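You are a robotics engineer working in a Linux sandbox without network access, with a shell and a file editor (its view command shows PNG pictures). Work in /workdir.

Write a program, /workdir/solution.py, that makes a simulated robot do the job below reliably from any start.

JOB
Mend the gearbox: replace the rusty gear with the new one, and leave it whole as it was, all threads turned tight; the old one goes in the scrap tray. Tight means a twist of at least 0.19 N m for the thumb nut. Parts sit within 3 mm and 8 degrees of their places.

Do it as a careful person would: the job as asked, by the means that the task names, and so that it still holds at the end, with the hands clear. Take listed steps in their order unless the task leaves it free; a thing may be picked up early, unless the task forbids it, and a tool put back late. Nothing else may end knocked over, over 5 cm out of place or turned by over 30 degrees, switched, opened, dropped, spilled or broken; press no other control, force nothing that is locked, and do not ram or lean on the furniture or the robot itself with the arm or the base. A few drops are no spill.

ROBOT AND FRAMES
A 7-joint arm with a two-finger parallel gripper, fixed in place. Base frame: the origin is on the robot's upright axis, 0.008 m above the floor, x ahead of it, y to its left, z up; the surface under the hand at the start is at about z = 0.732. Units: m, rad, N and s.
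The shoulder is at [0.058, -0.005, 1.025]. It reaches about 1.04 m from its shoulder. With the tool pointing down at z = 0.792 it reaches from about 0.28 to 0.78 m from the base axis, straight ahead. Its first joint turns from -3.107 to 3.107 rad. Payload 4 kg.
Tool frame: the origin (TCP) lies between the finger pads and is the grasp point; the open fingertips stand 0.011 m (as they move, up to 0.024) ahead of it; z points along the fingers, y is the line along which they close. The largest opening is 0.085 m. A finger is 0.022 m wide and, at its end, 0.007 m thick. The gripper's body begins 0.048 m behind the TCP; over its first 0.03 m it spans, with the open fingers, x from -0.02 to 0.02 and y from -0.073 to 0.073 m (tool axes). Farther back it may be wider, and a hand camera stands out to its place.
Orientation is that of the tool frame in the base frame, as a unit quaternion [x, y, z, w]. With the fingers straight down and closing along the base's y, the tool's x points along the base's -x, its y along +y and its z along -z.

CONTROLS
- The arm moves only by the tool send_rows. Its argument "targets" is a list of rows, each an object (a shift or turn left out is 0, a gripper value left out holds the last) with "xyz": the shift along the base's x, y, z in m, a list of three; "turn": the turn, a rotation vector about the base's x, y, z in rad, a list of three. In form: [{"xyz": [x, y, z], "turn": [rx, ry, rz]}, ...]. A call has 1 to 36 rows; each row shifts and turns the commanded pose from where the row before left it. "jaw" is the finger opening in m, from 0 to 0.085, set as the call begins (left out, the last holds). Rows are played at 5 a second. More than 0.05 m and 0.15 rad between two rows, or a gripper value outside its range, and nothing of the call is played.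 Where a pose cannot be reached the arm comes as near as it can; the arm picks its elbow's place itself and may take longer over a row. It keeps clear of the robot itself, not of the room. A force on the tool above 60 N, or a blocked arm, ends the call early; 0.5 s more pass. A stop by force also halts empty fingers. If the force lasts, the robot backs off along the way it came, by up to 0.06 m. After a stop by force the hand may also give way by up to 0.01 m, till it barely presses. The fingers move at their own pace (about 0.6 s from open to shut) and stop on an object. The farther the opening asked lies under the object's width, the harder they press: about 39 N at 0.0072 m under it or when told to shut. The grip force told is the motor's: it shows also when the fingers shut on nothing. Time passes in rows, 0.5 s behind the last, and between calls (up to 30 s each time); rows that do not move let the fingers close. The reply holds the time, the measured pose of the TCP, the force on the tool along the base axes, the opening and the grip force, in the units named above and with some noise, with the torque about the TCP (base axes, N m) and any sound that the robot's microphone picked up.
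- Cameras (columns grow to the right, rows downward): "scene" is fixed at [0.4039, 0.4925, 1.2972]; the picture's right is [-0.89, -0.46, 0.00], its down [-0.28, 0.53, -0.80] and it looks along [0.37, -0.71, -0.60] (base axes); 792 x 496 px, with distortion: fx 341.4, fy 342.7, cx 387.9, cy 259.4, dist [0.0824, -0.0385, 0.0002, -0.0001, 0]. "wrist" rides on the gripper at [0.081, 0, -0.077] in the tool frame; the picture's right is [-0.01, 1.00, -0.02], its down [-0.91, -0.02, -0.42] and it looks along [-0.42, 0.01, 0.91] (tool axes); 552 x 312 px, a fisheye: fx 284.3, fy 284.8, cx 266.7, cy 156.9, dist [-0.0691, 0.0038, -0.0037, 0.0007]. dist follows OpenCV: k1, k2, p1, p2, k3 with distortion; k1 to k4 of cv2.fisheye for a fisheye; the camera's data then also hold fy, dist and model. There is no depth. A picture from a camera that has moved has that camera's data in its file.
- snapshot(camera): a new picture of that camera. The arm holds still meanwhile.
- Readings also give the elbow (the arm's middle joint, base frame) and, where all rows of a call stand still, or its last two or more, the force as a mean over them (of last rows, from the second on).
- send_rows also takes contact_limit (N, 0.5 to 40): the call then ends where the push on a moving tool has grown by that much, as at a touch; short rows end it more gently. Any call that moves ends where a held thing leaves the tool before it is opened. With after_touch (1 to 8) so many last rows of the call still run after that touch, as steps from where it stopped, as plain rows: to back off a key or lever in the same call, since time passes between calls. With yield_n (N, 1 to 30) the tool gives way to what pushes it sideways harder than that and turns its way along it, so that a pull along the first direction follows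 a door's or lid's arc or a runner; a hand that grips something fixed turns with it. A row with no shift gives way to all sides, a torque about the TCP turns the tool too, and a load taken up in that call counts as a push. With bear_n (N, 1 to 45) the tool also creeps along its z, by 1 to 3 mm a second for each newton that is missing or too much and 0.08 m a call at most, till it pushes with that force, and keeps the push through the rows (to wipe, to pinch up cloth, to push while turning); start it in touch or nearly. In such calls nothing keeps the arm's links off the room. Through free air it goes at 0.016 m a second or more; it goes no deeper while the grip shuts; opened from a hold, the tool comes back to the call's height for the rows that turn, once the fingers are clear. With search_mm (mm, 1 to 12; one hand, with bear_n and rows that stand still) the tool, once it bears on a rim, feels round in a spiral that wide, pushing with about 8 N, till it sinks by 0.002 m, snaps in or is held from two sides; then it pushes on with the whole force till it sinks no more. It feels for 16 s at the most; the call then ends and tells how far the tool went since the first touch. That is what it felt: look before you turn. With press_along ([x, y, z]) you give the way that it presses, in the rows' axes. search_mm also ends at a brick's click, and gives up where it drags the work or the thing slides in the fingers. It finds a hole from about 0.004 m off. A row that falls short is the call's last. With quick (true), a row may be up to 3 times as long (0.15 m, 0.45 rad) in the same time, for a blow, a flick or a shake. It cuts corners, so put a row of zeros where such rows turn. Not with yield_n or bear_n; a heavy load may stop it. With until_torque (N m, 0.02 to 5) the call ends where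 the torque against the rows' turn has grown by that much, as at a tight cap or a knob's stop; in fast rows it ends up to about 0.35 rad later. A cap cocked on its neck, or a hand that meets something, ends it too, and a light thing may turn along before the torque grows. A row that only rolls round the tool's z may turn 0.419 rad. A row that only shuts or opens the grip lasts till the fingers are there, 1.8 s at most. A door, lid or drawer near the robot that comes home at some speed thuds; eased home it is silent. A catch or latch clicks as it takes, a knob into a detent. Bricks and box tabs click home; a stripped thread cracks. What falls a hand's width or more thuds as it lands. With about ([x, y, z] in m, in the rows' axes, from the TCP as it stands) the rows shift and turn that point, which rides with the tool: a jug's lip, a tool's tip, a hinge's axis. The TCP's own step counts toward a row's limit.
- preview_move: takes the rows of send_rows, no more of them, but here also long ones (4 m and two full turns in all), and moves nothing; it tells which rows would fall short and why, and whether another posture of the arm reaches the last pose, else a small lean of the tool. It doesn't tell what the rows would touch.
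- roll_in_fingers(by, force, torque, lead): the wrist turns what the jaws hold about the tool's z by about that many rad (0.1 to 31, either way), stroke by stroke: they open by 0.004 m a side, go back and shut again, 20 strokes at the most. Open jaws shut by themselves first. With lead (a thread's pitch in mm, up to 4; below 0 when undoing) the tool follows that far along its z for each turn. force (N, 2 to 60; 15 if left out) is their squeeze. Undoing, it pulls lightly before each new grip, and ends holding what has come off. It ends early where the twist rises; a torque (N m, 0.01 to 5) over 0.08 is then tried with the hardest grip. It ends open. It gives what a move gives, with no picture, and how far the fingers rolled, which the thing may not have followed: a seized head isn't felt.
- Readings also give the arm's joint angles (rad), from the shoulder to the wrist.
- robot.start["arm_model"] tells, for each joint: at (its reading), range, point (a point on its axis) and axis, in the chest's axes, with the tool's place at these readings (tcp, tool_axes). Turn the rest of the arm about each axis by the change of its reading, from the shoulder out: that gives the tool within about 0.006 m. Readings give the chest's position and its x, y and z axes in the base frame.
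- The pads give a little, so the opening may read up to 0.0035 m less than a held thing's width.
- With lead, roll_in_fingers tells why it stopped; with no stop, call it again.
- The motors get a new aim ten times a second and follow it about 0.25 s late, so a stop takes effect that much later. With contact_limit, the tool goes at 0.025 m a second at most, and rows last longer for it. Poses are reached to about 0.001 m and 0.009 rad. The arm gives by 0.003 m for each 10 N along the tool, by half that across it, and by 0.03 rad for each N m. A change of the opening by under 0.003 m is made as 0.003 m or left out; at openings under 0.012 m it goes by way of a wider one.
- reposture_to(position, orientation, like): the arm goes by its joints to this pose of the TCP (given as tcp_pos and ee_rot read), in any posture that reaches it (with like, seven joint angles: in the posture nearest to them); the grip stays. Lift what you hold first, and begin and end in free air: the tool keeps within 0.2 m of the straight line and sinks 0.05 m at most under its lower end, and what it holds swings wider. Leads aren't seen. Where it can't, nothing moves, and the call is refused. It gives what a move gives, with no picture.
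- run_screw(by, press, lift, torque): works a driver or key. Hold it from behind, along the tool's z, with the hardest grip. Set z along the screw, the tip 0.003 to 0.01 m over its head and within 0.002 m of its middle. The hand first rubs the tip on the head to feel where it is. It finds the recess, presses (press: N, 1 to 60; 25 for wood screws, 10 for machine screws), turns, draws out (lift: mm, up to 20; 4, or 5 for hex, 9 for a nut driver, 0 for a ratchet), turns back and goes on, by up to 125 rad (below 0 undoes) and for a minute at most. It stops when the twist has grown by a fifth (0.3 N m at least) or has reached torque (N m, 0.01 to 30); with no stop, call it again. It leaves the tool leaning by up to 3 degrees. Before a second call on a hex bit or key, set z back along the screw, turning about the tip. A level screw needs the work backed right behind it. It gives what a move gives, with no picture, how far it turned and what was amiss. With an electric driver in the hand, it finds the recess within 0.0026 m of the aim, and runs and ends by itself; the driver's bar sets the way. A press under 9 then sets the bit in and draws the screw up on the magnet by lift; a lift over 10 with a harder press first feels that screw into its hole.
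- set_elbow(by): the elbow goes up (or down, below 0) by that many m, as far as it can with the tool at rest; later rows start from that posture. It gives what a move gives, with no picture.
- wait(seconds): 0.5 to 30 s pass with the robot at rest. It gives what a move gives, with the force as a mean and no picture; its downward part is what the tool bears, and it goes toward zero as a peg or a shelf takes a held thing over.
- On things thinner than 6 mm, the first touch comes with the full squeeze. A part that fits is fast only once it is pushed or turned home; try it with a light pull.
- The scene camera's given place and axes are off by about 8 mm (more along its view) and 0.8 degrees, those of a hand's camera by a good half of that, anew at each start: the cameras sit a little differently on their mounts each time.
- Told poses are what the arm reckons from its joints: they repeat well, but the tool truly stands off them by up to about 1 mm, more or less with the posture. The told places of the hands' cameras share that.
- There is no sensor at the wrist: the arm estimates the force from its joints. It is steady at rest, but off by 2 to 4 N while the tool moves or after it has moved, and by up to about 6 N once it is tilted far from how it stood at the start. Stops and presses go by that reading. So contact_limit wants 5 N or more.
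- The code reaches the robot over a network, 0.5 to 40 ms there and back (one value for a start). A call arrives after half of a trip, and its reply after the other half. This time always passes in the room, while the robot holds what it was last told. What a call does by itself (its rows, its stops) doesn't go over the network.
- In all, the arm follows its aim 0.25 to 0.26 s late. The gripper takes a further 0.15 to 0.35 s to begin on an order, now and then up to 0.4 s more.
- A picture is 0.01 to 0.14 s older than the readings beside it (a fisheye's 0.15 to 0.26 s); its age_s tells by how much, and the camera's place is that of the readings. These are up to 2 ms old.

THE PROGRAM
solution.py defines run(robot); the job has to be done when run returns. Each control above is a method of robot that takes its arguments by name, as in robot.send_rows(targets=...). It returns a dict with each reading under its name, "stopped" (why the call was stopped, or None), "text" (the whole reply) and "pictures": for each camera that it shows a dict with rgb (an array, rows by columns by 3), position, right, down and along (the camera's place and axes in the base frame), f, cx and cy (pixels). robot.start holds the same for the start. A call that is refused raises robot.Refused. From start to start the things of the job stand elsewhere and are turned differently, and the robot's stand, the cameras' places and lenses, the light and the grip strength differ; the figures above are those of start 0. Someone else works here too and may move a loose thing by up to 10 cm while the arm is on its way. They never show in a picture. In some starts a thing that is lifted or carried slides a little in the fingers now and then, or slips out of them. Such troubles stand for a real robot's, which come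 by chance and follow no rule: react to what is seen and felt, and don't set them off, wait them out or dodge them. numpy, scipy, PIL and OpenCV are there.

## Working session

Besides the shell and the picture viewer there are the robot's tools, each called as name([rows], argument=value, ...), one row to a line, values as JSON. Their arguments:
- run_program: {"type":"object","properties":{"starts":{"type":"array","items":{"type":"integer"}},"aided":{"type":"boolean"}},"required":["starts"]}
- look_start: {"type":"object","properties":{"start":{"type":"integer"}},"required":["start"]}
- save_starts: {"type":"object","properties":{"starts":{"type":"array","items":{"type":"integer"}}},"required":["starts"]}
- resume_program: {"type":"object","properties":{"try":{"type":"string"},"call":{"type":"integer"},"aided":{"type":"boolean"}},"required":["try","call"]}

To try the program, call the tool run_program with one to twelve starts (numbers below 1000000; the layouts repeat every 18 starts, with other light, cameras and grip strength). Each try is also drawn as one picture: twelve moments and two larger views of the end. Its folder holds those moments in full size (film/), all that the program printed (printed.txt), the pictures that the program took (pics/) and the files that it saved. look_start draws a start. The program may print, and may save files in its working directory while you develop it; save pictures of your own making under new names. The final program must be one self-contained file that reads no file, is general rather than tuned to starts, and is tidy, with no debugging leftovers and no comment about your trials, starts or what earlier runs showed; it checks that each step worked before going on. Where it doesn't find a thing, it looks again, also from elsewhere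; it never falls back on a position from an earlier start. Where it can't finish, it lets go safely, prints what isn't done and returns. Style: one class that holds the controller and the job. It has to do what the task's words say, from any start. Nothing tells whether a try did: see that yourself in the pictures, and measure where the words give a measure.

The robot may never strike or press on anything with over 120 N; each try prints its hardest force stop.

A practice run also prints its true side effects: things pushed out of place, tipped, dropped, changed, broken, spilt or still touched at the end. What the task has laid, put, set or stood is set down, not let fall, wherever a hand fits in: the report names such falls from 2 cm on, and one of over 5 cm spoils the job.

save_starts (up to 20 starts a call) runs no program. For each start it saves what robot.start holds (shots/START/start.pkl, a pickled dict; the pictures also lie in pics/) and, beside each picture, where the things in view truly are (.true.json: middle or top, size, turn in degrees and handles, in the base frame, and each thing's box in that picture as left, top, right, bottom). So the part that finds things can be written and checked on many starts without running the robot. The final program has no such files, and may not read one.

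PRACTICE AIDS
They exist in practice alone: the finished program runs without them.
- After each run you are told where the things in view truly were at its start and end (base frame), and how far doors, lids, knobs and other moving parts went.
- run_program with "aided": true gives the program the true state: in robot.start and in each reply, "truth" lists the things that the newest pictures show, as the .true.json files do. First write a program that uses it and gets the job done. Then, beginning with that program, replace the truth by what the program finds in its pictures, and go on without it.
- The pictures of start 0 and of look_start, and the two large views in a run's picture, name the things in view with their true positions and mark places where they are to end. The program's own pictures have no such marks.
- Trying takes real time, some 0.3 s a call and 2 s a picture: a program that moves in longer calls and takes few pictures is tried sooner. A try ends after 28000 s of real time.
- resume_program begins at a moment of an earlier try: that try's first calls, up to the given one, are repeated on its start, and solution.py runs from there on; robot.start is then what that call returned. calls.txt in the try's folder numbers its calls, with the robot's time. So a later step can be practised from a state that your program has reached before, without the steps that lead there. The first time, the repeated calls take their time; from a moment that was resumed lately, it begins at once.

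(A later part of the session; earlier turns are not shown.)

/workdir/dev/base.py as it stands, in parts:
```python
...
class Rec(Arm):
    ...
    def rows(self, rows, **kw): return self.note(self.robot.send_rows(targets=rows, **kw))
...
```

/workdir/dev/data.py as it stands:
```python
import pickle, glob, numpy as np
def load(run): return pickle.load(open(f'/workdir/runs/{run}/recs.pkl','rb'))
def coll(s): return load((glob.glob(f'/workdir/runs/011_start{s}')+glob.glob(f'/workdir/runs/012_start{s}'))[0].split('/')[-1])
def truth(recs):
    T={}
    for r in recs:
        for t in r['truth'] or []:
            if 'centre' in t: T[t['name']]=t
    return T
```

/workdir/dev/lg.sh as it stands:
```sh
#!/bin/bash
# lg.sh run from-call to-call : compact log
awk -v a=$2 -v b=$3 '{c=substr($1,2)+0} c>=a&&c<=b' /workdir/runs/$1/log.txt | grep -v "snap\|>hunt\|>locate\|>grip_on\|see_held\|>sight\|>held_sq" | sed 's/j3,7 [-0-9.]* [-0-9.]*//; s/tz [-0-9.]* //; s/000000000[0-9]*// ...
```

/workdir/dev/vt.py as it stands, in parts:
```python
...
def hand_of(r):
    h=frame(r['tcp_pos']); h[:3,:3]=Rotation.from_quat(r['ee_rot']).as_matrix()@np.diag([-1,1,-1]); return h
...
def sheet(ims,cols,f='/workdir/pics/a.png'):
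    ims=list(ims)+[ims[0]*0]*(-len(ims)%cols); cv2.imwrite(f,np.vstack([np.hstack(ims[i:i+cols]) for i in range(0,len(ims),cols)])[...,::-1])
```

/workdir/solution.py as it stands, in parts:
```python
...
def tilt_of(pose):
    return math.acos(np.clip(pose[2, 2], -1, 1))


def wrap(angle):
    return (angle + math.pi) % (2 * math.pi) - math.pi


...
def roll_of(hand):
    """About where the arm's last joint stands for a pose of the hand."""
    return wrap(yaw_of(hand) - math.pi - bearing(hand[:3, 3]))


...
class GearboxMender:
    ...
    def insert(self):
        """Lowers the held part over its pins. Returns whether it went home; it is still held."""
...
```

```bash
cd /workdir && for s in 2 13 7 14 16; do echo == $s; d=$(ls -d runs/026_*_$s runs/026_$s runs/026_start$s 2>/dev/null); echo $d; cat $d/printed.txt | tail -12; grep -nE 'HUNT|DROP' $d/log.txt | cut -c1-200; done
```

```text
== 2
runs/026_start2
the second nut slipped out of the fingers
the cover slipped out of the fingers
the rod slipped out of the fingers
the old gear slipped out of the fingers
the old gear slipped out of the fingers
stopped: the old gear is not to be seen. Not done: put the rusty gear in the scrap tray; check the washer and the bush; have the washer on; have the bush on; have the new gear on; have the rod on; have the cover on; have the first nut on; have the second nut on
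sim 822.8 real 1210 calls 258
124:[83 311] DROP ('second nut', 'take_off')
140:[92 331]    HUNT second nut 0.33 [693.7, 43.8, 797.7] tilt 169 [([0.584, 0.052, 0.739], 0), ([0.693, 0.045, 0.785], 0)]
148:[98 354]    HUNT second nut 0.39 [582.4, 51.6, 756.1] tilt 166 [([0.584, 0.052, 0.739], 0), ([0.693, 0.045, 0.785], 0)]
156:[104 377]    HUNT second nut 0.47 [692.7, 63.0, 783.1] tilt 110 [([0.584, 0.052, 0.739], 0), ([0.693, 0.045, 0.785], 0)]
164:[110 400]    HUNT second nut 0.88 [693.1, 45.4, 786.4] tilt 0 [([0.584, 0.052, 0.739], 0), ([0.693, 0.045, 0.785], 0)]
209:[130 447] DROP ('cover', 'take_off')
225:[139 467]    HUNT cover 0.95 [533.8, 132.1, 736.6] tilt 0 [([0.535, 0.129, 0.741], 0)]
274:[159 516] DROP ('rod', 'take_off')
290:[168 535]    HUNT rod 0.92 [593.7, 239.7, 736.3] tilt 0 [([0.594, 0.239, 0.736], 0)]
336:[187 579] DROP shaft
352:[196 600]    HUNT old gear 0.78 [685.9, 128.4, 756.6] tilt 0 [([0.685, 0.129, 0.76], 0)]
387:[205 624] DROP ('old gear', 'discard_old_gear')
403:[214 644]    HUNT old gear 0.46 [699.1, 121.2, 757.0] tilt 41 [([0.708, 0.118, 0.771], 34)]
411:[220 667]    HUNT old gear 0.4 [700.6, 120.7, 757.0] tilt 42 [([0.708, 0.118, 0.771], 34)]
419:[226 692]    HUNT old gear 0.5 [696.6, 121.6, 756.2] tilt 43 [([0.708, 0.118, 0.771], 34)]
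427:[232 716]    HUNT old gear 0.33 [696.5, 120.1, 761.5] tilt 44 [([0.708, 0.118, 0.771], 34)]
435:[238 740]    HUNT old gear 0.36 [575.3, 258.6, 757.3] tilt 99 [([0.708, 0.118, 0.771], 34)]
443:[244 764]    HUNT old gear 0.39 [737.9, 36.3, 787.2] tilt 45 [([0.708, 0.118, 0.771], 34)]
451:[250 788]    HUNT old gear 0.31 [734.6, -109.6, 795.7] tilt 126 []
459:[256 812]    HUNT old gear 0.33 [686.9, 129.3, 757.1] tilt 7 [([0.708, 0.118, 0.771], 34)]
== 13
runs/026_start13
the second nut slipped out of the fingers
the old gear slipped out of the fingers
the old gear slipped out of the fingers
stopped: the old gear is not to be seen. Not done: put the rusty gear in the scrap tray; check the washer and the bush; have the washer on; have the bush on; have the new gear on; have the rod on; have the cover on; have the first nut on; have the second nut on
sim 696.8 real 1063 calls 223
124:[83 296] DROP ('second nut', 'take_off')
140:[92 316]    HUNT second nut 0.96 [440.0, 170.1, 752.7] tilt 0 [([0.486, 0.231, 0.753], 0), ([0.44, 0.17, 0.753], 0)]
254:[138 407] DROP shaft
270:[147 425]    HUNT old gear 0.81 [587.3, 148.7, 769.5] tilt 0 [([0.588, 0.15, 0.773], 0)]
315:[158 456] DROP ('old gear', 'discard_old_gear')
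331:[167 473]    HUNT old gear 0.36 [635.6, 75.5, 756.2] tilt 14 [([0.599, 0.125, 0.828], 0)]
339:[173 497]    HUNT old gear 0.42 [409.9, 57.6, 766.4] tilt 111 [([0.599, 0.125, 0.828], 0)]
347:[179 521]    HUNT old gear 0.36 [361.4, -19.6, 772.4] tilt 83 [([0.599, 0.125, 0.828], 0)]
355:[185 544]    HUNT old gear 0.4 [511.9, 95.3, 806.9] tilt 126 [([0.599, 0.125, 0.828], 0)]
363:[191 569]    HUNT old gear 0.56 [623.5, 20.6, 765.0] tilt 49 [([0.599, 0.125, 0.828], 0)]
371:[197 592]    HUNT old gear 0.41 [633.8, 78.2, 751.5] tilt 23 [([0.599, 0.125, 0.828], 0)]
379:[203 616]    HUNT old gear 0.42 [630.3, -144.4, 786.1] tilt 29 []
387:[209 639]    HUNT old gear 0.45 [706.5, -278.2, 819.8] tilt 37 []
395:[215 661]    HUNT old gear 0.47 [584.4, 152.0, 770.9] tilt 12 []
403:[221 686]    HUNT old gear 0.44 [520.2, 80.2, 797.6] tilt 118 []
== 7
runs/026_start7
the first nut slipped out of the fingers
the old gear slipped out of the fingers
the new gear slipped out of the fingers
the cover slipped out of the fingers
the first nut slipped out of the fingers
stopped: a step failed too often. Not done: have the first nut on; have the second nut on
sim 2438.7 real 2916 calls 749
82:[52 176] DROP ('first nut', 'take_off')
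98:[61 196]    HUNT first nut 0.56 [528.6, -49.6, 755.6] tilt 152 [([0.525, -0.039, 0.827], 0), ([0.662, -0.086, 0.8], 0)]
106:[67 218]    HUNT first nut 0.19 [281.9, -99.8, 753.9] tilt 83 [([0.525, -0.039, 0.827], 0), ([0.662, -0.086, 0.8], 0)]
114:[73 240]    HUNT first nut 0.65 [528.3, -45.8, 754.7] tilt 115 [([0.525, -0.039, 0.827], 0), ([0.662, -0.086, 0.8], 0)]
122:[79 262]    HUNT first nut 0.52 [529.8, -47.6, 756.1] tilt 147 [([0.525, -0.039, 0.827], 0), ([0.662, -0.086, 0.8], 0)]
130:[85 285]    HUNT first nut 0.5 [572.0, -110.7, 798.7] tilt 42 [([0.525, -0.039, 0.827], 0), ([0.662, -0.086, 0.8], 0)]
138:[91 307]    HUNT first nut 0.23 [259.3, -217.9, 769.8] tilt 95 [([0.525, -0.039, 0.827], 0), ([0.662, -0.086, 0.8], 0)]
146:[97 328]    HUNT first nut 0.16 [269.3, 287.8, 755.5] tilt 50 [([0.525, -0.039, 0.827], 0), ([0.662, -0.086, 0.8], 0)]
167:[106 360]    HUNT first nut 0.58 [529.6, -51.0, 756.6] tilt 148 [([0.525, -0.039, 0.827], 0), ([0.662, -0.086, 0.8], 0)]
175:[112 383]    HUNT first nut 0.68 [528.6, -49.1, 753.7] tilt 138 [([0.525, -0.039, 0.827], 0), ([0.662, -0.086, 0.8], 0)]
183:[118 405]    HUNT first nut 0.55 [528.7, -49.4, 755.1] tilt 142 [([0.525, -0.039, 0.827], 0), ([0.662, -0.086, 0.8], 0)]
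191:[124 427]    HUNT first nut 0.46 [572.9, 271.5, 785.7] tilt 124 [([0.525, -0.039, 0.827], 0), ([0.662, -0.086, 0.8], 0)]
199:[130 451]    HUNT first nut 0.6 [532.3, -60.7, 760.9] tilt 93 [([0.525, -0.039, 0.827], 0), ([0.662, -0.086, 0.8], 0)]
207:[136 473]    HUNT first nut 0.53 [529.7, -51.1, 756.1] tilt 146 [([0.525, -0.039, 0.827], 0), ([0.662, -0.086, 0.8], 0)]
215:[142 497]    HUNT first nut 0.19 [270.6, -201.8, 761.2] tilt 83 [([0.525, -0.039, 0.827], 0), ([0.662, -0.086, 0.8], 0)]
223:[148 519]    HUNT first nut 0.17 [266.2, 199.4, 766.2] tilt 111 [([0.525, -0.039, 0.827], 0), ([0.662, -0.086, 0.8], 0)]
244:[157 549]    HUNT first nut 0.53 [529.3, -51.4, 755.5] tilt 145 [([0.525, -0.039, 0.827], 0), ([0.662, -0.086, 0.8], 0)]
252:[163 572]    HUNT first nut 0.78 [531.3, -48.9, 753.5] tilt 174 [([0.525, -0.039, 0.827], 0), ([0.662, -0.086, 0.8], 0)]
260:[169 595]    HUNT first nut 0.61 [530.2, -49.3, 753.9] tilt 179 [([0.525, -0.039, 0.827], 0), ([0.662, -0.086, 0.8], 0)]
268:[175 617]    HUNT first nut 0.66 [529.0, -45.8, 755.2] tilt 128 [([0.525, -0.039, 0.827], 0), ([0.662, -0.086, 0.8], 0)]
276:[181 640]    HUNT first nut 0.65 [530.5, -49.4, 754.7] tilt 178 [([0.525, -0.039, 0.827], 0), ([0.662, -0.086, 0.8], 0)]
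284:[187 664]    HUNT first nut 0.44 [593.4, -98.0, 802.7] tilt 122 [([0.525, -0.039, 0.827], 0), ([0.662, -0.086, 0.8], 0)]
292:[193 686]    HUNT first nut 0.18 [272.5, -208.8, 789.1] tilt 113 [([0.525, -0.039, 0.827], 0), ([0.662, -0.086, 0.8], 0)]
300:[199 708]    HUNT first nut 0.17 [276.3, 191.8, 758.7] tilt 75 [([0.525, -0.039, 0.827], 0), ([0.662, -0.086, 0.8], 0)]
337:[218 766]    HUNT first nut 0.67 [530.7, -238.7, 760.1] tilt 90 [([0.53, -0.239, 0.759], 90), ([0.662, -0.086, 0.8], 0)]
507:[295 981] DROP shaft
523:[304 1001]    HUNT old gear 0.77 [610.9, -28.7, 770.7] tilt 0 [([0.61, -0.028, 0.774], 0)]
792:[344 1101]    HUNT new gear 0.87 [750.7, 151.8, 751.0] tilt 0 [([0.751, 0.15, 0.755], 0)]
818:[351 1127] DROP ('new gear', 'put_on')
834:[360 1145]    HUNT new gear 0.85 [745.9, 151.1, 751.2] tilt 0 [([0.746, 0.15, 0.755], 0)]
1034:[401 1239] DROP ('cover', 'put_on')
1050:[410 1258]    HUNT cover 0.94 [434.6, 40.9, 751.0] tilt 0 [([0.434, 0.038, 0.756], 0)]
1113:[432 1311] DROP ('first nut', 'put_on')
1129:[441 1328]    HUNT first nut 0.58 [552.3, -49.6, 766.5] tilt 153 [([0.552, -0.048, 0.764], 180), ([0.491, -0.073, 0.754], 0)]
1137:[447 1351]    HUNT first nut 0.28 [558.5, -8.9, 799.1] tilt 7 [([0.552, -0.048, 0.764], 180), ([0.491, -0.073, 0.754], 0)]
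1145:[453 1374]    HUNT first nut 0.36 [585.1, 300.2, 756.2] tilt 117 [([0.552, -0.048, 0.764], 180), ([0.491, -0.073, 0.754], 0)]
1153:[459 1397]    HUNT first nut 0.53 [552.1, -45.4, 765.4] tilt 157 [([0.552, -0.048, 0.764], 180), ([0.491, -0.073, 0.754], 0)]
1161:[465 1421]    HUNT first nut 0.3 [550.4, -273.2, 813.7] tilt 37 [([0.552, -0.048, 0.764], 180), ([0.491, -0.073, 0.754], 0)]
1169:[471 1443]    HUNT first nut 0.36 [556.6, 272.2, 769.9] tilt 50 [([0.552, -0.048, 0.764], 180), ([0.491, -0.073, 0.754], 0)]
1189:[479 1472]    HUNT first nut 0.52 [552.4, -47.4, 766.4] tilt 166 [([0.552, -0.048, 0.764], 180), ([0.491, -0.073, 0.754], 0)]
1197:[485 1496]    HUNT first nut 0.24 [484.9, -66.7, 769.9] tilt 135 [([0.552, -0.048, 0.764], 180), ([0.491, -0.073, 0.754], 0)]
1205:[491 1518]    HUNT first nut 0.39 [572.8, 271.2, 766.5] tilt 62 [([0.552, -0.048, 0.764], 180), ([0.491, -0.073, 0.754], 0)]
1213:[497 1542]    HUNT first nut 0.35 [488.4, -83.7, 770.0] tilt 132 [([0.552, -0.048, 0.764], 180), ([0.491, -0.073, 0.754], 0)]
1221:[503 1565]    HUNT first nut 0.24 [494.8, -175.4, 791.8] tilt 40 [([0.552, -0.048, 0.764], 180), ([0.491, -0.073, 0.754], 0)]
1229:[509 1588]    HUNT first nut 0.2 [285.6, 193.0, 760.6] tilt 108 [([0.552, -0.048, 0.764], 180), ([0.491, -0.073, 0.754], 0)]
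1252:[520 1620]    HUNT first nut 0.54 [552.8, -47.5, 765.5] tilt 167 [([0.552, -0.048, 0.764], 180), ([0.491, -0.073, 0.754], 0)]
1260:[526 1644]    HUNT first nut 0.25 [486.6, -76.0, 767.9] tilt 140 [([0.552, -0.048, 0.764], 180), ([0.491, -0.073, 0.754], 0)]
1268:[532 1666]    HUNT first nut 0.3 [574.0, 279.3, 753.6] tilt 68 [([0.552, -0.048, 0.764], 180), ([0.491, -0.073, 0.754], 0)]
1276:[538 1691]    HUNT first nut 0.39 [492.7, -73.8, 768.2] tilt 144 [([0.552, -0.048, 0.764], 180), ([0.491, -0.073, 0.754], 0)]
1284:[544 1714]    HUNT first nut 0.2 [463.5, -205.0, 831.2] tilt 45 [([0.552, -0.048, 0.764], 180), ([0.491, -0.073, 0.754], 0)]
1292:[550 1738]    HUNT first nut 0.26 [546.6, 265.2, 778.7] tilt 44 [([0.552, -0.048, 0.764], 180), ([0.491, -0.073, 0.754], 0)]
1313:[559 1774]    HUNT first nut 0.58 [552.8, -47.5, 765.5] tilt 165 [([0.552, -0.048, 0.764], 180), ([0.491, -0.073, 0.754], 0)]
1321:[565 1797]    HUNT first nut 0.22 [484.0, -73.7, 768.6] tilt 131 [([0.552, -0.048, 0.764], 180), ([0.491, -0.073, 0.754], 0)]
1329:[571 1818]    HUNT first nut 0.33 [569.6, 280.8, 757.8] tilt 69 [([0.552, -0.048, 0.764], 180), ([0.491, -0.073, 0.754], 0)]
1337:[577 1842]    HUNT first nut 0.37 [497.2, -80.0, 767.5] tilt 133 [([0.552, -0.048, 0.764], 180), ([0.491, -0.073, 0.754], 0)]
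1345:[583 1865]    HUNT first nut 0.22 [295.8, -226.3, 783.4] tilt 52 [([0.552, -0.048, 0.764], 180), ([0.491, -0.073, 0.754], 0)]
1353:[589 1886]    HUNT first nut 0.19 [286.0, 197.3, 760.9] tilt 109 [([0.552, -0.048, 0.764], 180), ([0.491, -0.073, 0.754], 0)]
1375:[599 1925]    HUNT first nut 0.58 [552.5, -47.4, 765.1] tilt 166 [([0.552, -0.048, 0.764], 180), ([0.491, -0.073, 0.754], 0)]
1383:[605 1948]    HUNT first nut 0.27 [489.8, -71.3, 768.4] tilt 154 [([0.552, -0.048, 0.764], 180), ([0.491, -0.073, 0.754], 0)]
1391:[611 1970]    HUNT first nut 0.35 [579.1, 270.6, 787.5] tilt 136 [([0.552, -0.048, 0.764], 180), ([0.491, -0.073, 0.754], 0)]
1399:[617 1993]    HUNT first nut 0.43 [488.6, -81.4, 768.3] tilt 133 [([0.552, -0.048, 0.764], 180), ([0.491, -0.073, 0.754], 0)]
1407:[623 2016]    HUNT first nut 0.12 [297.5, -197.9, 796.2] tilt 116 [([0.552, -0.048, 0.764], 180), ([0.491, -0.073, 0.754], 0)]
1415:[629 2038]    HUNT first nut 0.22 [322.1, 306.8, 755.5] tilt 51 [([0.552, -0.048, 0.764], 180), ([0.491, -0.073, 0.754], 0)]
1436:[638 2074]    HUNT first nut 0.54 [552.5, -47.4, 765.9] tilt 165 [([0.552, -0.048, 0.764], 180), ([0.491, -0.073, 0.754], 0)]
1444:[644 2097]    HUNT first nut 0.25 [485.0, -66.4, 769.6] tilt 133 [([0.552, -0.048, 0.764], 180), ([0.491, -0.073, 0.754], 0)]
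1452:[650 2119]    HUNT first nut 0.36 [577.2, 280.6, 778.0] tilt 122 [([0.552, -0.048, 0.764], 180), ([0.491, -0.073, 0.754], 0)]
1460:[656 2142]    HUNT first nut 0.41 [668.3, -251.9, 776.3] tilt 125 [([0.552, -0.048, 0.764], 180), ([0.491, -0.073, 0.754], 0)]
1468:[662 2165]    HUNT first nut 0.13 [299.7, -184.8, 771.1] tilt 58 [([0.552, -0.048, 0.764], 180), ([0.491, -0.073, 0.754], 0)]
1476:[668 2187]    HUNT first nut 0.29 [292.7, 206.2, 763.2] tilt 123 [([0.552, -0.048, 0.764], 180), ([0.491, -0.073, 0.754], 0)]
1500:[680 2221]    HUNT first nut 0.58 [552.8, -47.8, 765.1] tilt 167 [([0.552, -0.048, 0.764], 180), ([0.491, -0.073, 0.754], 0)]
1508:[686 2244]    HUNT first nut 0.24 [484.3, -75.5, 767.4] tilt 126 [([0.552, -0.048, 0.764], 180), ([0.491, -0.073, 0.754], 0)]
1516:[692 2267]    HUNT first nut 0.32 [572.4, 279.0, 755.9] tilt 69 [([0.552, -0.048, 0.764], 180), ([0.491, -0.073, 0.754], 0)]
1524:[698 2290]    HUNT first nut 0.37 [671.7, -248.1, 773.9] tilt 128 [([0.552, -0.048, 0.764], 180), ([0.491, -0.073, 0.754], 0)]
1532:[704 2313]    HUNT first nut 0.37 [526.7, -194.3, 799.9] tilt 49 [([0.552, -0.048, 0.764], 180), ([0.491, -0.073, 0.754], 0)]
1540:[710 2335]    HUNT first nut 0.19 [285.1, 194.6, 761.0] tilt 108 [([0.552, -0.048, 0.764], 180), ([0.491, -0.073, 0.754], 0)]
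1579:[729 2388]    HUNT first nut 0.68 [529.0, -239.5, 759.7] tilt 89 [([0.528, -0.24, 0.759], 90), ([0.491, -0.073, 0.754], 0)]
1603:[741 2417]    HUNT first nut 0.7 [528.3, -239.5, 759.5] tilt 90 [([0.528, -0.24, 0.759], 90), ([0.491, -0.073, 0.754], 0)]
== 14
runs/026_start14
the cover slipped out of the fingers
stopped: the cover is not to be seen. Not done: take the cover off; take the rod off; put the rusty gear in the scrap tray; check the washer and the bush; have the washer on; have the bush on; have the new gear on; have the rod on; have the cover on; have the first nut on; have the second nut on
sim 475.4 real 812 calls 138
162:[97 316] DROP ('cover', 'take_off')
178:[106 334]    HUNT cover 0.39 [510.6, 102.0, 799.1] tilt 7 [([0.506, 0.099, 0.801], 10)]
186:[112 359]    HUNT cover 0.21 [399.0, 109.5, 796.4] tilt 113 [([0.506, 0.099, 0.801], 10)]
194:[118 385]    HUNT cover 0.31 [477.8, 174.4, 785.2] tilt 43 [([0.506, 0.099, 0.801], 10)]
202:[124 412]    HUNT cover 0.22 [282.6, -73.7, 797.7] tilt 125 [([0.506, 0.099, 0.801], 10)]
210:[130 438]    HUNT cover 0.19 [424.4, -32.6, 789.7] tilt 41 [([0.506, 0.099, 0.801], 10)]
218:[136 463]    HUNT cover 0.16 [460.7, 372.3, 796.0] tilt 43 [([0.506, 0.099, 0.801], 10)]
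== 16
runs/026_start16
the second nut slipped out of the fingers
stopped: the second nut is not to be seen. Not done: take the second nut off; take the cover off; take the rod off; put the rusty gear in the scrap tray; check the washer and the bush; have the washer on; have the bush on; have the new gear on; have the rod on; have the cover on; have the first nut on; have the second nut on
sim 464.1 real 837 calls 126
133:[85 322] DROP ('second nut', 'take_off')
149:[94 341]    HUNT second nut 0.31 [571.8, 220.9, 761.6] tilt 145 [([0.565, 0.221, 0.744], 0), ([0.591, 0.319, 0.749], 90)]
157:[100 364]    HUNT second nut 0.37 [557.4, 221.6, 757.8] tilt 140 [([0.565, 0.221, 0.744], 0), ([0.591, 0.319, 0.749], 90)]
165:[106 386]    HUNT second nut 0.4 [564.3, 221.9, 758.2] tilt 171 [([0.565, 0.221, 0.744], 0), ([0.591, 0.319, 0.749], 90)]
173:[112 410]    HUNT second nut 0.35 [589.5, 131.7, 743.7] tilt 92 [([0.565, 0.221, 0.744], 0), ([0.591, 0.319, 0.749], 90)]
181:[118 432]    HUNT second nut 0.34 [287.7, -137.2, 750.8] tilt 42 [([0.565, 0.221, 0.744], 0), ([0.591, 0.319, 0.749], 90)]
189:[124 454]    HUNT second nut 0.4 [572.1, 372.9, 743.9] tilt 113 [([0.565, 0.221, 0.744], 0), ([0.591, 0.319, 0.749], 90)]
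```

```bash
cd /workdir && grep -n "unscrew" runs/026_start15/log.txt | head; dev/lg.sh 026_start15 24 62 170
```

```text
53:[33 79]   >unscrew ['first nut'] 
24 send 5 p [607.4,-11.0,836.2] e [0.0,0.2,0.0] f [-1.0,0.4,-0.9] w 0.0084 
24 case [626.0,31.3,735.5] -106.2 mount [-0.9,0.6,-3.8,-0.4,-0.3,-0.1] [([0.626,0.031,0.766],[0.736,0.797],-107.0)]
24 <find_case True
25 send 20 {'jaw': 0.085} p [725.7,-240.9,885.9] e [0.2,0.7,0.7] f [-1.2,2.4,-1.1] w 0.0852 
26 fit TRAY 1 q 0.5 d [0.2,2.2,-0.4,0.0,-0.0,-8.6] at [731.7,-244.7,735.1]
26 <sight True
27 send 15 {'jaw': 0.085} p [777.6,266.2,888.5] e [0.1,-0.2,1.3] f [-1.7,0.2,0.5] w 0.0852 
28 fit GEAR 1 q 0.97 d [-1.6,-0.7,3.0,-0.0,-0.0,16.1] at [812.0,277.4,744.5]
28 <sight True
28 >take_off ['first nut'] 
28 >pick ['first nut'] 
28 >reach_for ['first nut'] 
29 send 27 {'jaw': 0.036} p [590.0,84.9,836.6] e [0.9,1.2,0.3] f [0.4,1.0,0.1] w 0.0355 
30 fit NUT 1 q 0.96 d [0.1,-0.3,0.7,0.0,0.0,0.0] at [589.2,84.3,781.1]
31 send 5 p [589.0,84.3,828.1] e [-0.2,0.0,-0.0] f [-1.3,0.8,2.3] w 0.0355 
32 send 9 {'cl': 6} p [588.7,83.6,808.0] e [-0.5,-0.7,-0.1] f [-0.4,1.7,2.4] w 0.0355 
33 send 1 {'jaw': 0.0} p [588.6,83.6,808.0] e [-0.6,-0.7,-0.1] f [-0.4,1.0,1.9] w 0.0252 
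33 >unscrew ['first nut'] 
34 send 16 {'jaw': 0.0} p [589.6,84.7,810.1] e [0.4,0.4,-2.0] f [2.6,3.3,-2.3] w 0.0252 
35 send 14 {'jaw': 0.036} p [589.3,84.6,809.8] e [0.1,0.3,0.9] f [-0.3,2.0,0.6] w 0.036 
36 send 16 {'jaw': 0.0} p [590.6,84.0,811.4] e [1.4,-0.3,-1.5] f [0.6,1.3,-3.0] w 0.0256 
37 send 14 {'jaw': 0.036} p [589.2,84.4,810.4] e [-0.0,0.1,0.8] f [0.8,0.8,0.1] w 0.0364 
38 send 16 {'jaw': 0.0} p [591.0,83.6,812.1] e [1.8,-0.7,-1.5] f [0.1,1.1,-4.0] w 0.026 
39 send 14 {'jaw': 0.036} p [588.6,84.6,810.9] e [-0.6,0.3,0.6] f [-2.5,1.0,-0.3] w 0.0355 
40 send 16 {'jaw': 0.0} p [591.0,83.4,812.9] e [1.8,-0.9,-1.4] f [0.4,0.9,-4.2] w 0.026 
41 send 14 {'jaw': 0.036} p [589.4,84.5,811.6] e [0.2,0.2,0.5] f [-3.0,-0.5,0.5] w 0.036 
42 send 16 {'jaw': 0.0} p [590.6,83.7,813.8] e [1.4,-0.6,-1.3] f [1.2,1.1,-3.7] w 0.0256 
43 send 7 p [588.3,80.6,819.7] e [-0.9,-3.7,-7.4] f [1.2,-3.1,-17.0] w 0.0256 
43 <pick True
43 >park [] first nut
44 send 14 p [505.5,78.1,809.8] e [-0.5,6.8,25.3] f [-10.4,2.1,23.5] w 0.0248 
45 fit NUT 1 q 0.95 d [-1.3,-0.2,2.1,-0.1,0.6,0.0] at [502.1,80.7,787.4]
45 in hand [-4.3,-0.2,4.6,-0.1,0.6,0.0]
46 send 5 p [507.0,77.5,806.4] e [-2.2,8.5,32.4] f [-5.3,-0.7,-8.1] w 0.0248 stops so far: 1,the hardest at 84 N stopped in row 4: the force on the tool passed its limit 
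47 send 20 {'cl': 6} p [507.1,77.3,807.1] e [-2.1,8.3,53.1] f [-2.5,-1.2,-12.9] w 0.0248 stops so far: 1,the hardest at 84 N stopped in row 2: TOUCH
48 send 14 p [478.7,-8.4,805.7] e [-5.0,8.2,23.7] f [-20.6,-3.8,45.4] w 0.0252 stops so far: 1,the hardest at 84 N
49 fit NUT 1 q 0.93 d [-2.2,-0.1,2.2,-0.9,3.0,0.0] at [475.1,-3.8,786.4]
49 in hand [-5.9,-0.3,7.7,-1.0,-0.5,-0.0]
50 send 5 p [478.4,-8.1,806.1] e [-6.7,10.0,32.1] f [-4.8,1.8,-11.5] w 0.0252 stops so far: 2,the hardest at 84 N stopped in row 3: the force on the tool passed its limit
51 send 20 {'cl': 6} p [478.4,-8.2,806.2] e [-6.7,9.9,52.2] f [-3.6,0.6,-11.6] w 0.0252 stops so far: 2,the hardest at 84 N stopped in row 2: TOUCH
52 send 17 p [520.4,161.8,806.8] e [-6.0,13.2,24.8] f [-12.1,-3.0,33.8] w 0.0248 stops so far: 2,the hardest at 84 N
53 fit NUT 1 q 0.96 d [-1.5,0.2,1.7,0.7,1.1,0.0] at [514.1,165.5,787.1]
53 in hand [-7.5,-0.0,7.4,-0.3,0.7,-0.0]
54 send 5 p [521.0,162.0,806.6] e [-6.3,14.1,32.5] f [-2.4,-0.8,-10.7] w 0.0248 stops so far: 3,the hardest at 87 N stopped in row 3: the force on the tool passed its lim
55 send 21 {'cl': 6} p [521.0,162.0,806.8] e [-6.3,14.1,52.7] f [-0.9,-0.1,-11.9] w 0.0248 stops so far: 3,the hardest at 87 N stopped in row 3: TOUCH
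56 send 21 p [545.3,-111.6,806.2] e [-9.2,13.3,24.1] f [-21.5,-0.1,34.3] w 0.0248 stops so far: 3,the hardest at 87 N
57 fit NUT 1 q 0.98 d [0.0,-0.4,0.2,-0.2,0.7,0.0] at [540.5,-103.7,787.7]
57 in hand [-8.4,-0.4,7.5,-0.3,0.6,-0.0]
58 send 5 p [544.3,-112.2,806.6] e [-11.0,13.4,32.6] f [-5.5,0.9,-10.0] w 0.0248 stops so far: 4,the hardest at 87 N stopped in row 3: the force on the tool passed its li
59 send 21 {'cl': 6} p [544.6,-112.0,807.5] e [-10.7,13.6,53.5] f [-2.8,1.2,-12.9] w 0.0248 stops so far: 4,the hardest at 87 N stopped in row 2: TOUCH
60 send 23 p [584.3,218.4,806.7] e [-9.2,15.2,24.7] f [-12.8,-7.9,29.4] w 0.0248 stops so far: 4,the hardest at 87 N
61 fit NUT 1 q 0.96 d [-1.2,0.2,1.3,0.6,1.2,0.0] at [573.8,223.0,787.9]
61 in hand [-10.7,-0.4,7.5,-0.3,0.7,-0.0]
62 send 5 p [584.5,218.3,806.7] e [-11.1,16.0,32.6] f [-4.3,-0.5,-9.7] w 0.0248 stops so far: 5,the hardest at 87 N stopped in row 4: the force on the tool passed its lim
```

```bash
cd /workdir && for d in runs/021_* runs/026_*; do echo $d; awk '/>unscrew/{on=1; s=""; next} on&&/ >/{print s; on=0} on&&/jaw.: 0.0\}/{ match($0,/aimerr \[[^]]*\]/); split(substr($0,RSTART+8,RLENGTH-9),e,", "); match($0,/ f \[[^]]*\]/); split(substr($0,RSTART+4,RLENGTH-5),f,", "); s=s" "e[3]"/"f[3]}' $d/log.txt | cut -c1-160; done
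```

```text
runs/021_start0
 -3.2/-11.3 -2.8/-7.0 -2.8/-8.0 -3.6/-10.1 -2.9/-7.0 -2.7/-7.0 -3.2/-9.6 -3.4/-9.0 -0.5/-2.5
 -3.4/-6.6 -4.0/-9.3 -3.7/-10.4 -3.6/-10.1 -3.2/-7.9 -3.1/-5.6 -3.5/-6.5 -3.7/-10.2 -0.3/-1.7
runs/021_start1
 -2.3/-7.8 -2.3/-8.5 -2.1/-7.6 -2.4/-8.0 -2.5/-8.0 -2.1/-7.3 -2.2/-7.5 -2.5/-4.6 0.4/-0.8
 -3.3/-7.5 -2.7/-7.3 -3.5/-10.0 -2.6/-6.3 -3.2/-4.8 -3.5/-4.0 -3.5/-6.3 -2.8/-8.1 -0.1/-1.5
runs/021_start11
 -1.7/-7.2 -1.7/-6.1 -2.1/-5.8 -2.3/-5.2 -2.4/-3.8 -2.5/-5.9 -2.3/-6.7 -2.3/-6.4 1.1/-0.8
 -2.7/-4.9 -3.0/-5.1 -2.9/-5.1 -2.8/-5.1 -2.8/-4.3 -2.5/-3.8 -2.9/-3.9 -3.3/-3.3 -0.1/-0.3
runs/021_start12
 -3.4/-1.8 -2.6/-1.0 -3.2/-3.0 -2.9/-3.1 -2.7/-5.6 -2.7/-2.1 -2.7/-5.2 -3.3/-5.7 -0.7/-0.6
 -2.4/-4.4 -2.5/-5.9 -2.5/-6.4 -3.0/-5.4 -2.7/-5.8 -2.6/-5.9 -2.8/-7.8 -2.7/-4.3 -0.0/-0.6
runs/021_start4
 -3.6/-10.5 -2.9/-8.6 -3.8/-8.4 -3.4/-9.1 -3.5/-9.3 -3.8/-10.7 -3.7/-9.7 -3.1/-8.5 -0.7/-0.5
 -3.0/-7.3 -3.2/-5.3 -3.1/-6.9 -3.4/-6.5 -3.0/-5.9 -3.0/-5.8 -3.3/-5.7 -3.0/-6.2 -0.7/-1.6
runs/021_start6
 -2.1/-5.9 -2.9/-8.0 -2.7/-7.8 -2.4/-8.1 -2.7/-8.5 -2.4/-7.3 -2.8/-7.5 -2.6/-8.2 1.3/-1.1
 -2.1/-5.2 -2.6/-5.4 -2.6/-8.1 -2.0/-6.8 -2.8/-3.7 -2.4/-6.8 -2.8/-8.0 -3.1/-7.6 0.2/-2.1
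runs/021_start8
 -2.8/-8.1 -2.7/-7.7 -2.5/-7.9 -2.5/-8.8 -2.4/-8.6 -3.0/-8.7 -2.5/-8.9 -3.0/-8.9 0.5/-2.5
 -3.1/-8.3 -2.9/-8.3 -2.9/-9.3 -3.5/-12.4 -3.4/-8.3 -2.7/-8.7 -3.0/-9.1 -3.3/-7.4 -0.6/-2.2
runs/021_start9
 -2.4/-8.5 -3.3/-9.6 -3.5/-8.9 -3.6/-7.8 -3.1/-7.8 -2.9/-5.6 -3.3/-9.0 -3.1/-7.3 -0.3/-1.2
 -3.5/-9.3 -3.3/-5.7 -3.1/-5.7 -2.7/-4.1 -2.7/-6.3 -3.2/-5.8 -2.7/-3.3 -2.8/-4.6 -0.5/-1.8
runs/026_start13
 -3.6/-7.6 -3.2/-7.0 -3.2/-8.0 -4.0/-10.7 -3.3/-6.7 -4.1/-8.3 -3.3/-6.4 -3.0/-8.1 -0.6/-0.3
 -3.9/-10.6 -3.2/-7.0 -3.3/-9.3 -3.2/-8.5 -3.7/-9.0 -4.2/-10.2 -3.1/-8.4 -3.5/-7.9 -0.6/-0.7
runs/026_start14
 -2.5/-10.3 -2.4/-10.0 -2.4/-9.4 -2.5/-8.3 -2.7/-8.5 -2.8/-9.0 -2.7/-8.8 -2.5/-4.4 0.8/-1.2
 -3.8/-7.7 -2.9/-7.2 -3.8/-9.0 -3.8/-9.4 -3.9/-8.0 -3.7/-9.6 -4.2/-10.3 -3.8/-11.0 -1.2/0.6
runs/026_start15
 -2.0/-2.3 -1.5/-3.0 -1.5/-4.0 -1.4/-4.2 -1.3/-3.7
runs/026_start16
 -3.8/-8.2 -3.3/-9.5 -3.2/-8.4 -3.4/-9.2 -3.4/-7.8 -3.6/-6.8 -3.8/-6.7 -4.1/-8.5 -1.6/-3.1 -1.1/-2.7
 -3.5/-7.3 -3.6/-7.2 -3.3/-6.6 -3.4/-7.0 -3.5/-6.2 -3.4/-6.3 -3.8/-8.1 -3.0/-4.9 -0.3/-0.5
runs/026_start2
 -3.0/-5.7 -3.2/-4.0 -3.5/-6.9 -3.5/-4.4 -3.7/-4.7 -3.6/-3.5 -3.1/-4.8 -3.2/-6.3 -1.2/-0.4
 -2.6/-2.9 -2.9/-2.8 -2.9/-3.4 -3.0/-4.5 -3.1/-4.5 -3.2/-6.6 -2.7/-2.3 -3.4/-3.5 -0.0/-0.7
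runs/026_start3
 -3.2/-6.5 -3.3/-7.1 -3.0/-3.2 -3.5/-6.2 -3.0/-5.7 -2.9/-4.7 -2.9/-5.0 -3.5/-7.4 -0.5/0.7
 -2.9/-4.5 -3.3/-5.1 -3.5/-7.0 -3.1/-4.4 -3.6/-7.0 -3.4/-5.1 -3.4/-3.9 -3.3/-4.4 0.0/0.7
runs/026_start5
 -2.8/-7.8 -3.4/-9.4 -2.8/-6.5 -2.6/-7.2 -2.9/-7.4 -2.8/-6.0 -3.7/-9.3 -2.6/-5.9 -0.1/-1.5
runs/026_start7
 -2.5/-7.9 -3.7/-8.8 -3.1/-9.1 -3.1/-9.0 -3.9/-10.8 -3.3/-11.2 -3.3/-6.3 -3.1/-7.8 0.4/0.7
 -3.1/-4.0 -3.0/-4.9 -3.4/-5.4 -3.0/-4.3 -2.8/-3.1 -2.8/-3.1 -3.7/-6.5 -2.7/-3.1 -0.4/0.2
```

```bash
cd /workdir/dev && cat > j.py <<'E'
import sys; sys.path.insert(0,'/workdir')
from vt import *
import solution as S, glob
for d in sorted(glob.glob('/workdir/runs/021_*')+glob.glob('/workdir/runs/026_*')):
    R=load(d.split('/')[-1]); rows=[]
    for r in R:
        h=hand_of(r); j=r['joint angles']
        if tilt_of(h)<0.05: rows.append((j[2],j[4],wrap(j[6]+S.roll_of(h)),wrap(j[6]-S.roll_of(h)), j[0]))
    a=np.array(rows); print(d[-12:],len(a),'j3',a[:,0].min(),a[:,0].max(),'j5',a[:,1].min(),a[:,1].max(),'bias',a[:,3].min().round(2),a[:,3].max().round(2))
R=load('026_start5')
for i,r in enumerate(R):
    h=hand_of(r)
    if i>10: print(i,r['tag'],r['call'],np.round(r['joint angles'],2),round(S.roll_of(h),2),round(tilt_of(h),2))
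import pickle
st=pickle.load(open('/workdir/shots/0/start.pkl','rb')); print([j['range'] for j in st['arm_model']['joints']] if 'joints' in st['arm_model'] else st['arm_model'].keys())
E
python3 j.py; grep -n "out of reach\|set_" ../runs/026_start5/log.txt | cut -c1-420 | head -8
```

```text
s/021_start0 69 j3 -1.162 0.572 j5 -0.456 1.061 bias -0.95 0.41
s/021_start1 68 j3 -1.152 0.405 j5 -0.347 1.04 bias -0.73 0.22
/021_start11 69 j3 -1.117 0.55 j5 -0.454 1.025 bias -0.77 0.41
/021_start12 59 j3 -0.951 2.288 j5 -2.164 0.92 bias -0.5 0.31
s/021_start4 22 j3 -0.993 0.236 j5 -0.188 0.988 bias -0.91 0.17
s/021_start6 65 j3 -1.164 0.51 j5 -0.326 1.04 bias -0.78 0.27
s/021_start8 31 j3 -0.986 0.414 j5 -0.351 0.948 bias -0.72 0.23
s/021_start9 62 j3 -1.192 0.499 j5 -0.412 1.068 bias -0.95 0.36
/026_start13 58 j3 -1.222 0.618 j5 -0.393 1.03 bias -0.82 0.34
/026_start14 31 j3 -1.087 0.463 j5 -0.326 1.044 bias -0.85 0.27
/026_start15 16 j3 -1.093 0.407 j5 -0.339 1.025 bias -0.98 0.27
/026_start16 28 j3 -0.981 0.412 j5 -0.297 0.955 bias -0.66 0.23
s/026_start2 69 j3 -1.03 0.684 j5 -0.497 1.004 bias -0.73 0.36
s/026_start3 90 j3 -1.143 0.394 j5 -0.354 1.038 bias -0.61 0.23
s/026_start5 17 j3 -2.049 0.293 j5 -3.056 0.82 bias -0.72 3.11
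s/026_start7 258 j3 -1.693 2.035 j5 -0.574 2.346 bias -2.51 0.54
11  28 [ 0.68  1.12 -0.18  0.53  0.18  1.17 -0.05] 0.0 0.32
12 reach_for 30 [ 0.63  0.81  0.29  1.34 -0.24  1.03 -2.12] -2.29 0.0
13 locate 57 [ 0.08  0.74 -0.66  1.45  0.48  1.11 -0.37] 0.0 0.01
14 hunt 59 [ 0.37  0.63 -0.13  1.45  0.09  1.06 -2.07] -2.0 0.0
15 hunt 61 [-0.1   0.9  -1.11  1.44  0.82  1.3   1.38] 2.0 0.01
16 locate 63 [-0.04  0.57 -0.7   1.71  0.42  1.02 -0.39] -0.0 0.0
17 hunt 65 [ 0.31  0.48 -0.15  1.73  0.08  0.94 -2.07] -2.0 0.01
18 hunt 67 [-0.26  0.8  -1.19  1.71  0.8   1.2   1.28] 2.0 0.0
19 reach_for 70 [ 0.44  0.64 -0.31  2.14  1.36  0.54  0.91] 2.4 0.42
20 park 77 [ 0.52  1.06 -0.4   2.22 -1.21 -1.4   0.04] -0.71 1.05
21 locate 83 [-0.36  0.83 -1.11  1.54 -2.37 -1.25  2.51] -0.0 0.0
22 hunt 85 [-0.14  0.65 -0.63  1.56 -2.72 -1.06  0.79] -2.0 0.0
23 hunt 87 [-0.32  1.5  -2.05  1.57 -1.65 -2.05  3.06] 0.95 0.0
24 reach_for 90 [-0.1   1.02 -0.44  1.19 -2.99 -1.34  2.49] -0.61 0.42
25 park 96 [ 0.76  1.   -0.08  2.22 -1.24 -1.14 -0.06] -0.72 1.05
26 take_off 101 [ 0.76  0.98 -0.09  2.23 -1.25 -1.14 -0.05] -0.72 1.05
27 reach_for 104 [ 0.36  1.11 -0.09  0.65 -3.06 -1.38  0.82] -2.29 0.0
dict_keys(['at', 'range', 'point', 'axis', 'slides', 'tcp', 'tool_axes'])
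104:[69 232]    set_ 0 {'by': 0.2} p [461.7, 183.0, 796.5] aimerr [-0.0, 0.1, -0.6] f [0.8, -0.2, -1.2] tz -0.22 w 0.0364 j3,7 -0.307 0.906 out of reach, approached as far as the arm can: row 1
135:[86 273]    send 32 {} p [532.5, 118.3, 901.6] aimerr [-1.7, 0.8, -0.4] f [2.3, 0.0, -2.5] tz -0.16 w 0.0853 j3,7 -2.049 3.06 out of reach, approached as far as the arm can: row 23 (row 23: joint 6, 7 at its end (1 is at the shoulder); short by 0.002 m and 0.07 rad)
142:[89 288]    set_ 0 {'by': 0.2} p [547.7, 109.3, 800.3] aimerr [0.1, 0.5, 0.6] f [1.0, 0.0, -3.2] tz -0.21 w 0.0364 j3,7 -0.44 2.492 out of reach, approached as far as the arm can: row 1
180:[103 317]    set_ 0 {'by': 0.2} p [693.4, 262.4, 842.8] aimerr [0.1, -0.6, -0.0] f [1.0, -0.8, -1.6] tz -0.24 w 0.0364 j3,7 -0.094 0.815 out of reach, approached as far as the arm can: row 1
188:[108 327]    send 16 {'jaw': 0.0} p [692.8, 262.1, 815.7] aimerr [-0.0, -1.2, -4.1] f [3.8, -0.6, -0.5] tz -0.28 w 0.0259 j3,7 -1.768 3.067 out of reach, approached as far as the arm can: row 8 (row 8: joint 7 at its end (1 is at the shoulder); short by 0.001 m and 0.052 rad)
```

```bash
cd /workdir && sed -n '310,332p' runs/026_start13/log.txt | cut -c1-170; sed -n '82,98p' runs/026_start7/log.txt | grep snap; sed -n '133,150p' runs/026_start16/log.txt | grep snap;  sed -n '162,178p' runs/026_start14/log.txt | grep snap; sed -n '387,403p' runs/026_start2/log.txt | grep snap; sed -n '1113,1129p' runs/026_start7/log.txt | grep snap
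```

```text
[156 452]    <bush_clings False
[157 454]    send 8 {} p [584.7, 145.7, 825.4] aimerr [0.4, 0.3, 0.5] f [-0.5, -0.7, -1.5] tz -0.15 w 0.0301 j3,7 -0.276 0.389 
[157 454]    <pick True
[157 454]  >scrap [] old gear
[158 456]    send 6 {} p [595.0, 120.9, 851.6] aimerr [-0.2, 0.7, 0.4] f [-1.5, 0.1, -1.5] tz -0.02 w 0.0301 j3,7 -0.276 0.417 
[158 456] DROP ('old gear', 'discard_old_gear')
[159 457]    send 3 {'jaw': 0.0421} p [627.4, 45.2, 851.5] aimerr [-0.1, 0.7, 0.3] f [-1.2, 0.0, 1.2] tz -0.08 w 0.0425 j3,7 -0.241 0.456 
[160 458]    send 1 {'jaw': 0.0} p [627.5, 44.3, 851.7] aimerr [-0.0, -0.2, 0.5] f [-1.8, 0.5, 1.1] tz -0.04 w 0.0 j3,7 -0.239 0.454 
[160 458] !scrap InterruptedError('the old gear slipped out of the fingers')
[160 458] !discard_old_gear InterruptedError('the old gear slipped out of the fingers')
[161 460]    send 6 {} p [628.3, 44.7, 882.0] aimerr [0.8, 0.4, 0.3] f [-1.0, -0.4, -1.5] tz -0.06 w 0.0 j3,7 -0.244 0.463 
[161 460] >discard_old_gear [] 
[161 460]  >pick ['old gear'] 
[161 460]   >locate ['old gear'] 
[162 462]    send 8 {'jaw': 0.085} p [631.4, 48.1, 894.6] aimerr [0.3, 0.5, -0.2] f [-1.0, -0.7, 0.3] tz -0.13 w 0.0851 j3,7 -0.098 -0.049 
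[163 462]   snap 35
[163 462]    >hunt ['old gear'] 
[164 466]    send 18 {} p [630.9, 48.0, 905.4] aimerr [-0.2, 0.4, 0.6] f [0.1, 1.0, 1.1] tz 0.02 w 0.0851 j3,7 0.4 -1.794 
[165 466]   snap 36
[166 473]    send 32 {} p [631.1, 48.4, 905.0] aimerr [-0.0, 0.8, 0.2] f [-0.6, 1.3, 0.7] tz -0.07 w 0.0851 j3,7 -0.588 1.709 
[167 473]   snap 37
[167 473]    HUNT old gear 0.36 [635.6, 75.5, 756.2] tilt 14 [([0.599, 0.125, 0.828], 0)]
[168 486]    send 18 {'jaw': 0.085} p [492.1, 48.5, 894.4] aimerr [1.0, 0.9, -0.4] f [0.3, -0.4, 1.0] tz -0.06 w 0.0851 j3,7 -0.112 -0.061 
[57 185]   snap 13
[59 189]   snap 14
[61 196]   snap 15
[90 330]   snap 16
[92 334]   snap 17
[94 341]   snap 18
[102 322]   snap 19
[104 327]   snap 20
[106 334]   snap 21
[210 632]   snap 51
[212 637]   snap 52
[214 644]   snap 53
[437 1317]   snap 144
[439 1321]   snap 145
[441 1328]   snap 146
```

```bash
cd /workdir/dev && cat > k.py <<'E'
from vt import *
ims=[]
for a in sys.argv[1:]:
    run,*idx=a.split(':'); R=load(run)
    for i in idx: ims.append(np.asarray(R[int(i)]['pic']['rgb']).astype(np.uint8))
sheet(ims,3)
E
python3 k.py 026_start13:35:36:37 026_start7:13:14:15 026_start16:16:17:18 026_start14:19:20:21 026_start2:51:52:53
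```

```text
(no output)
```

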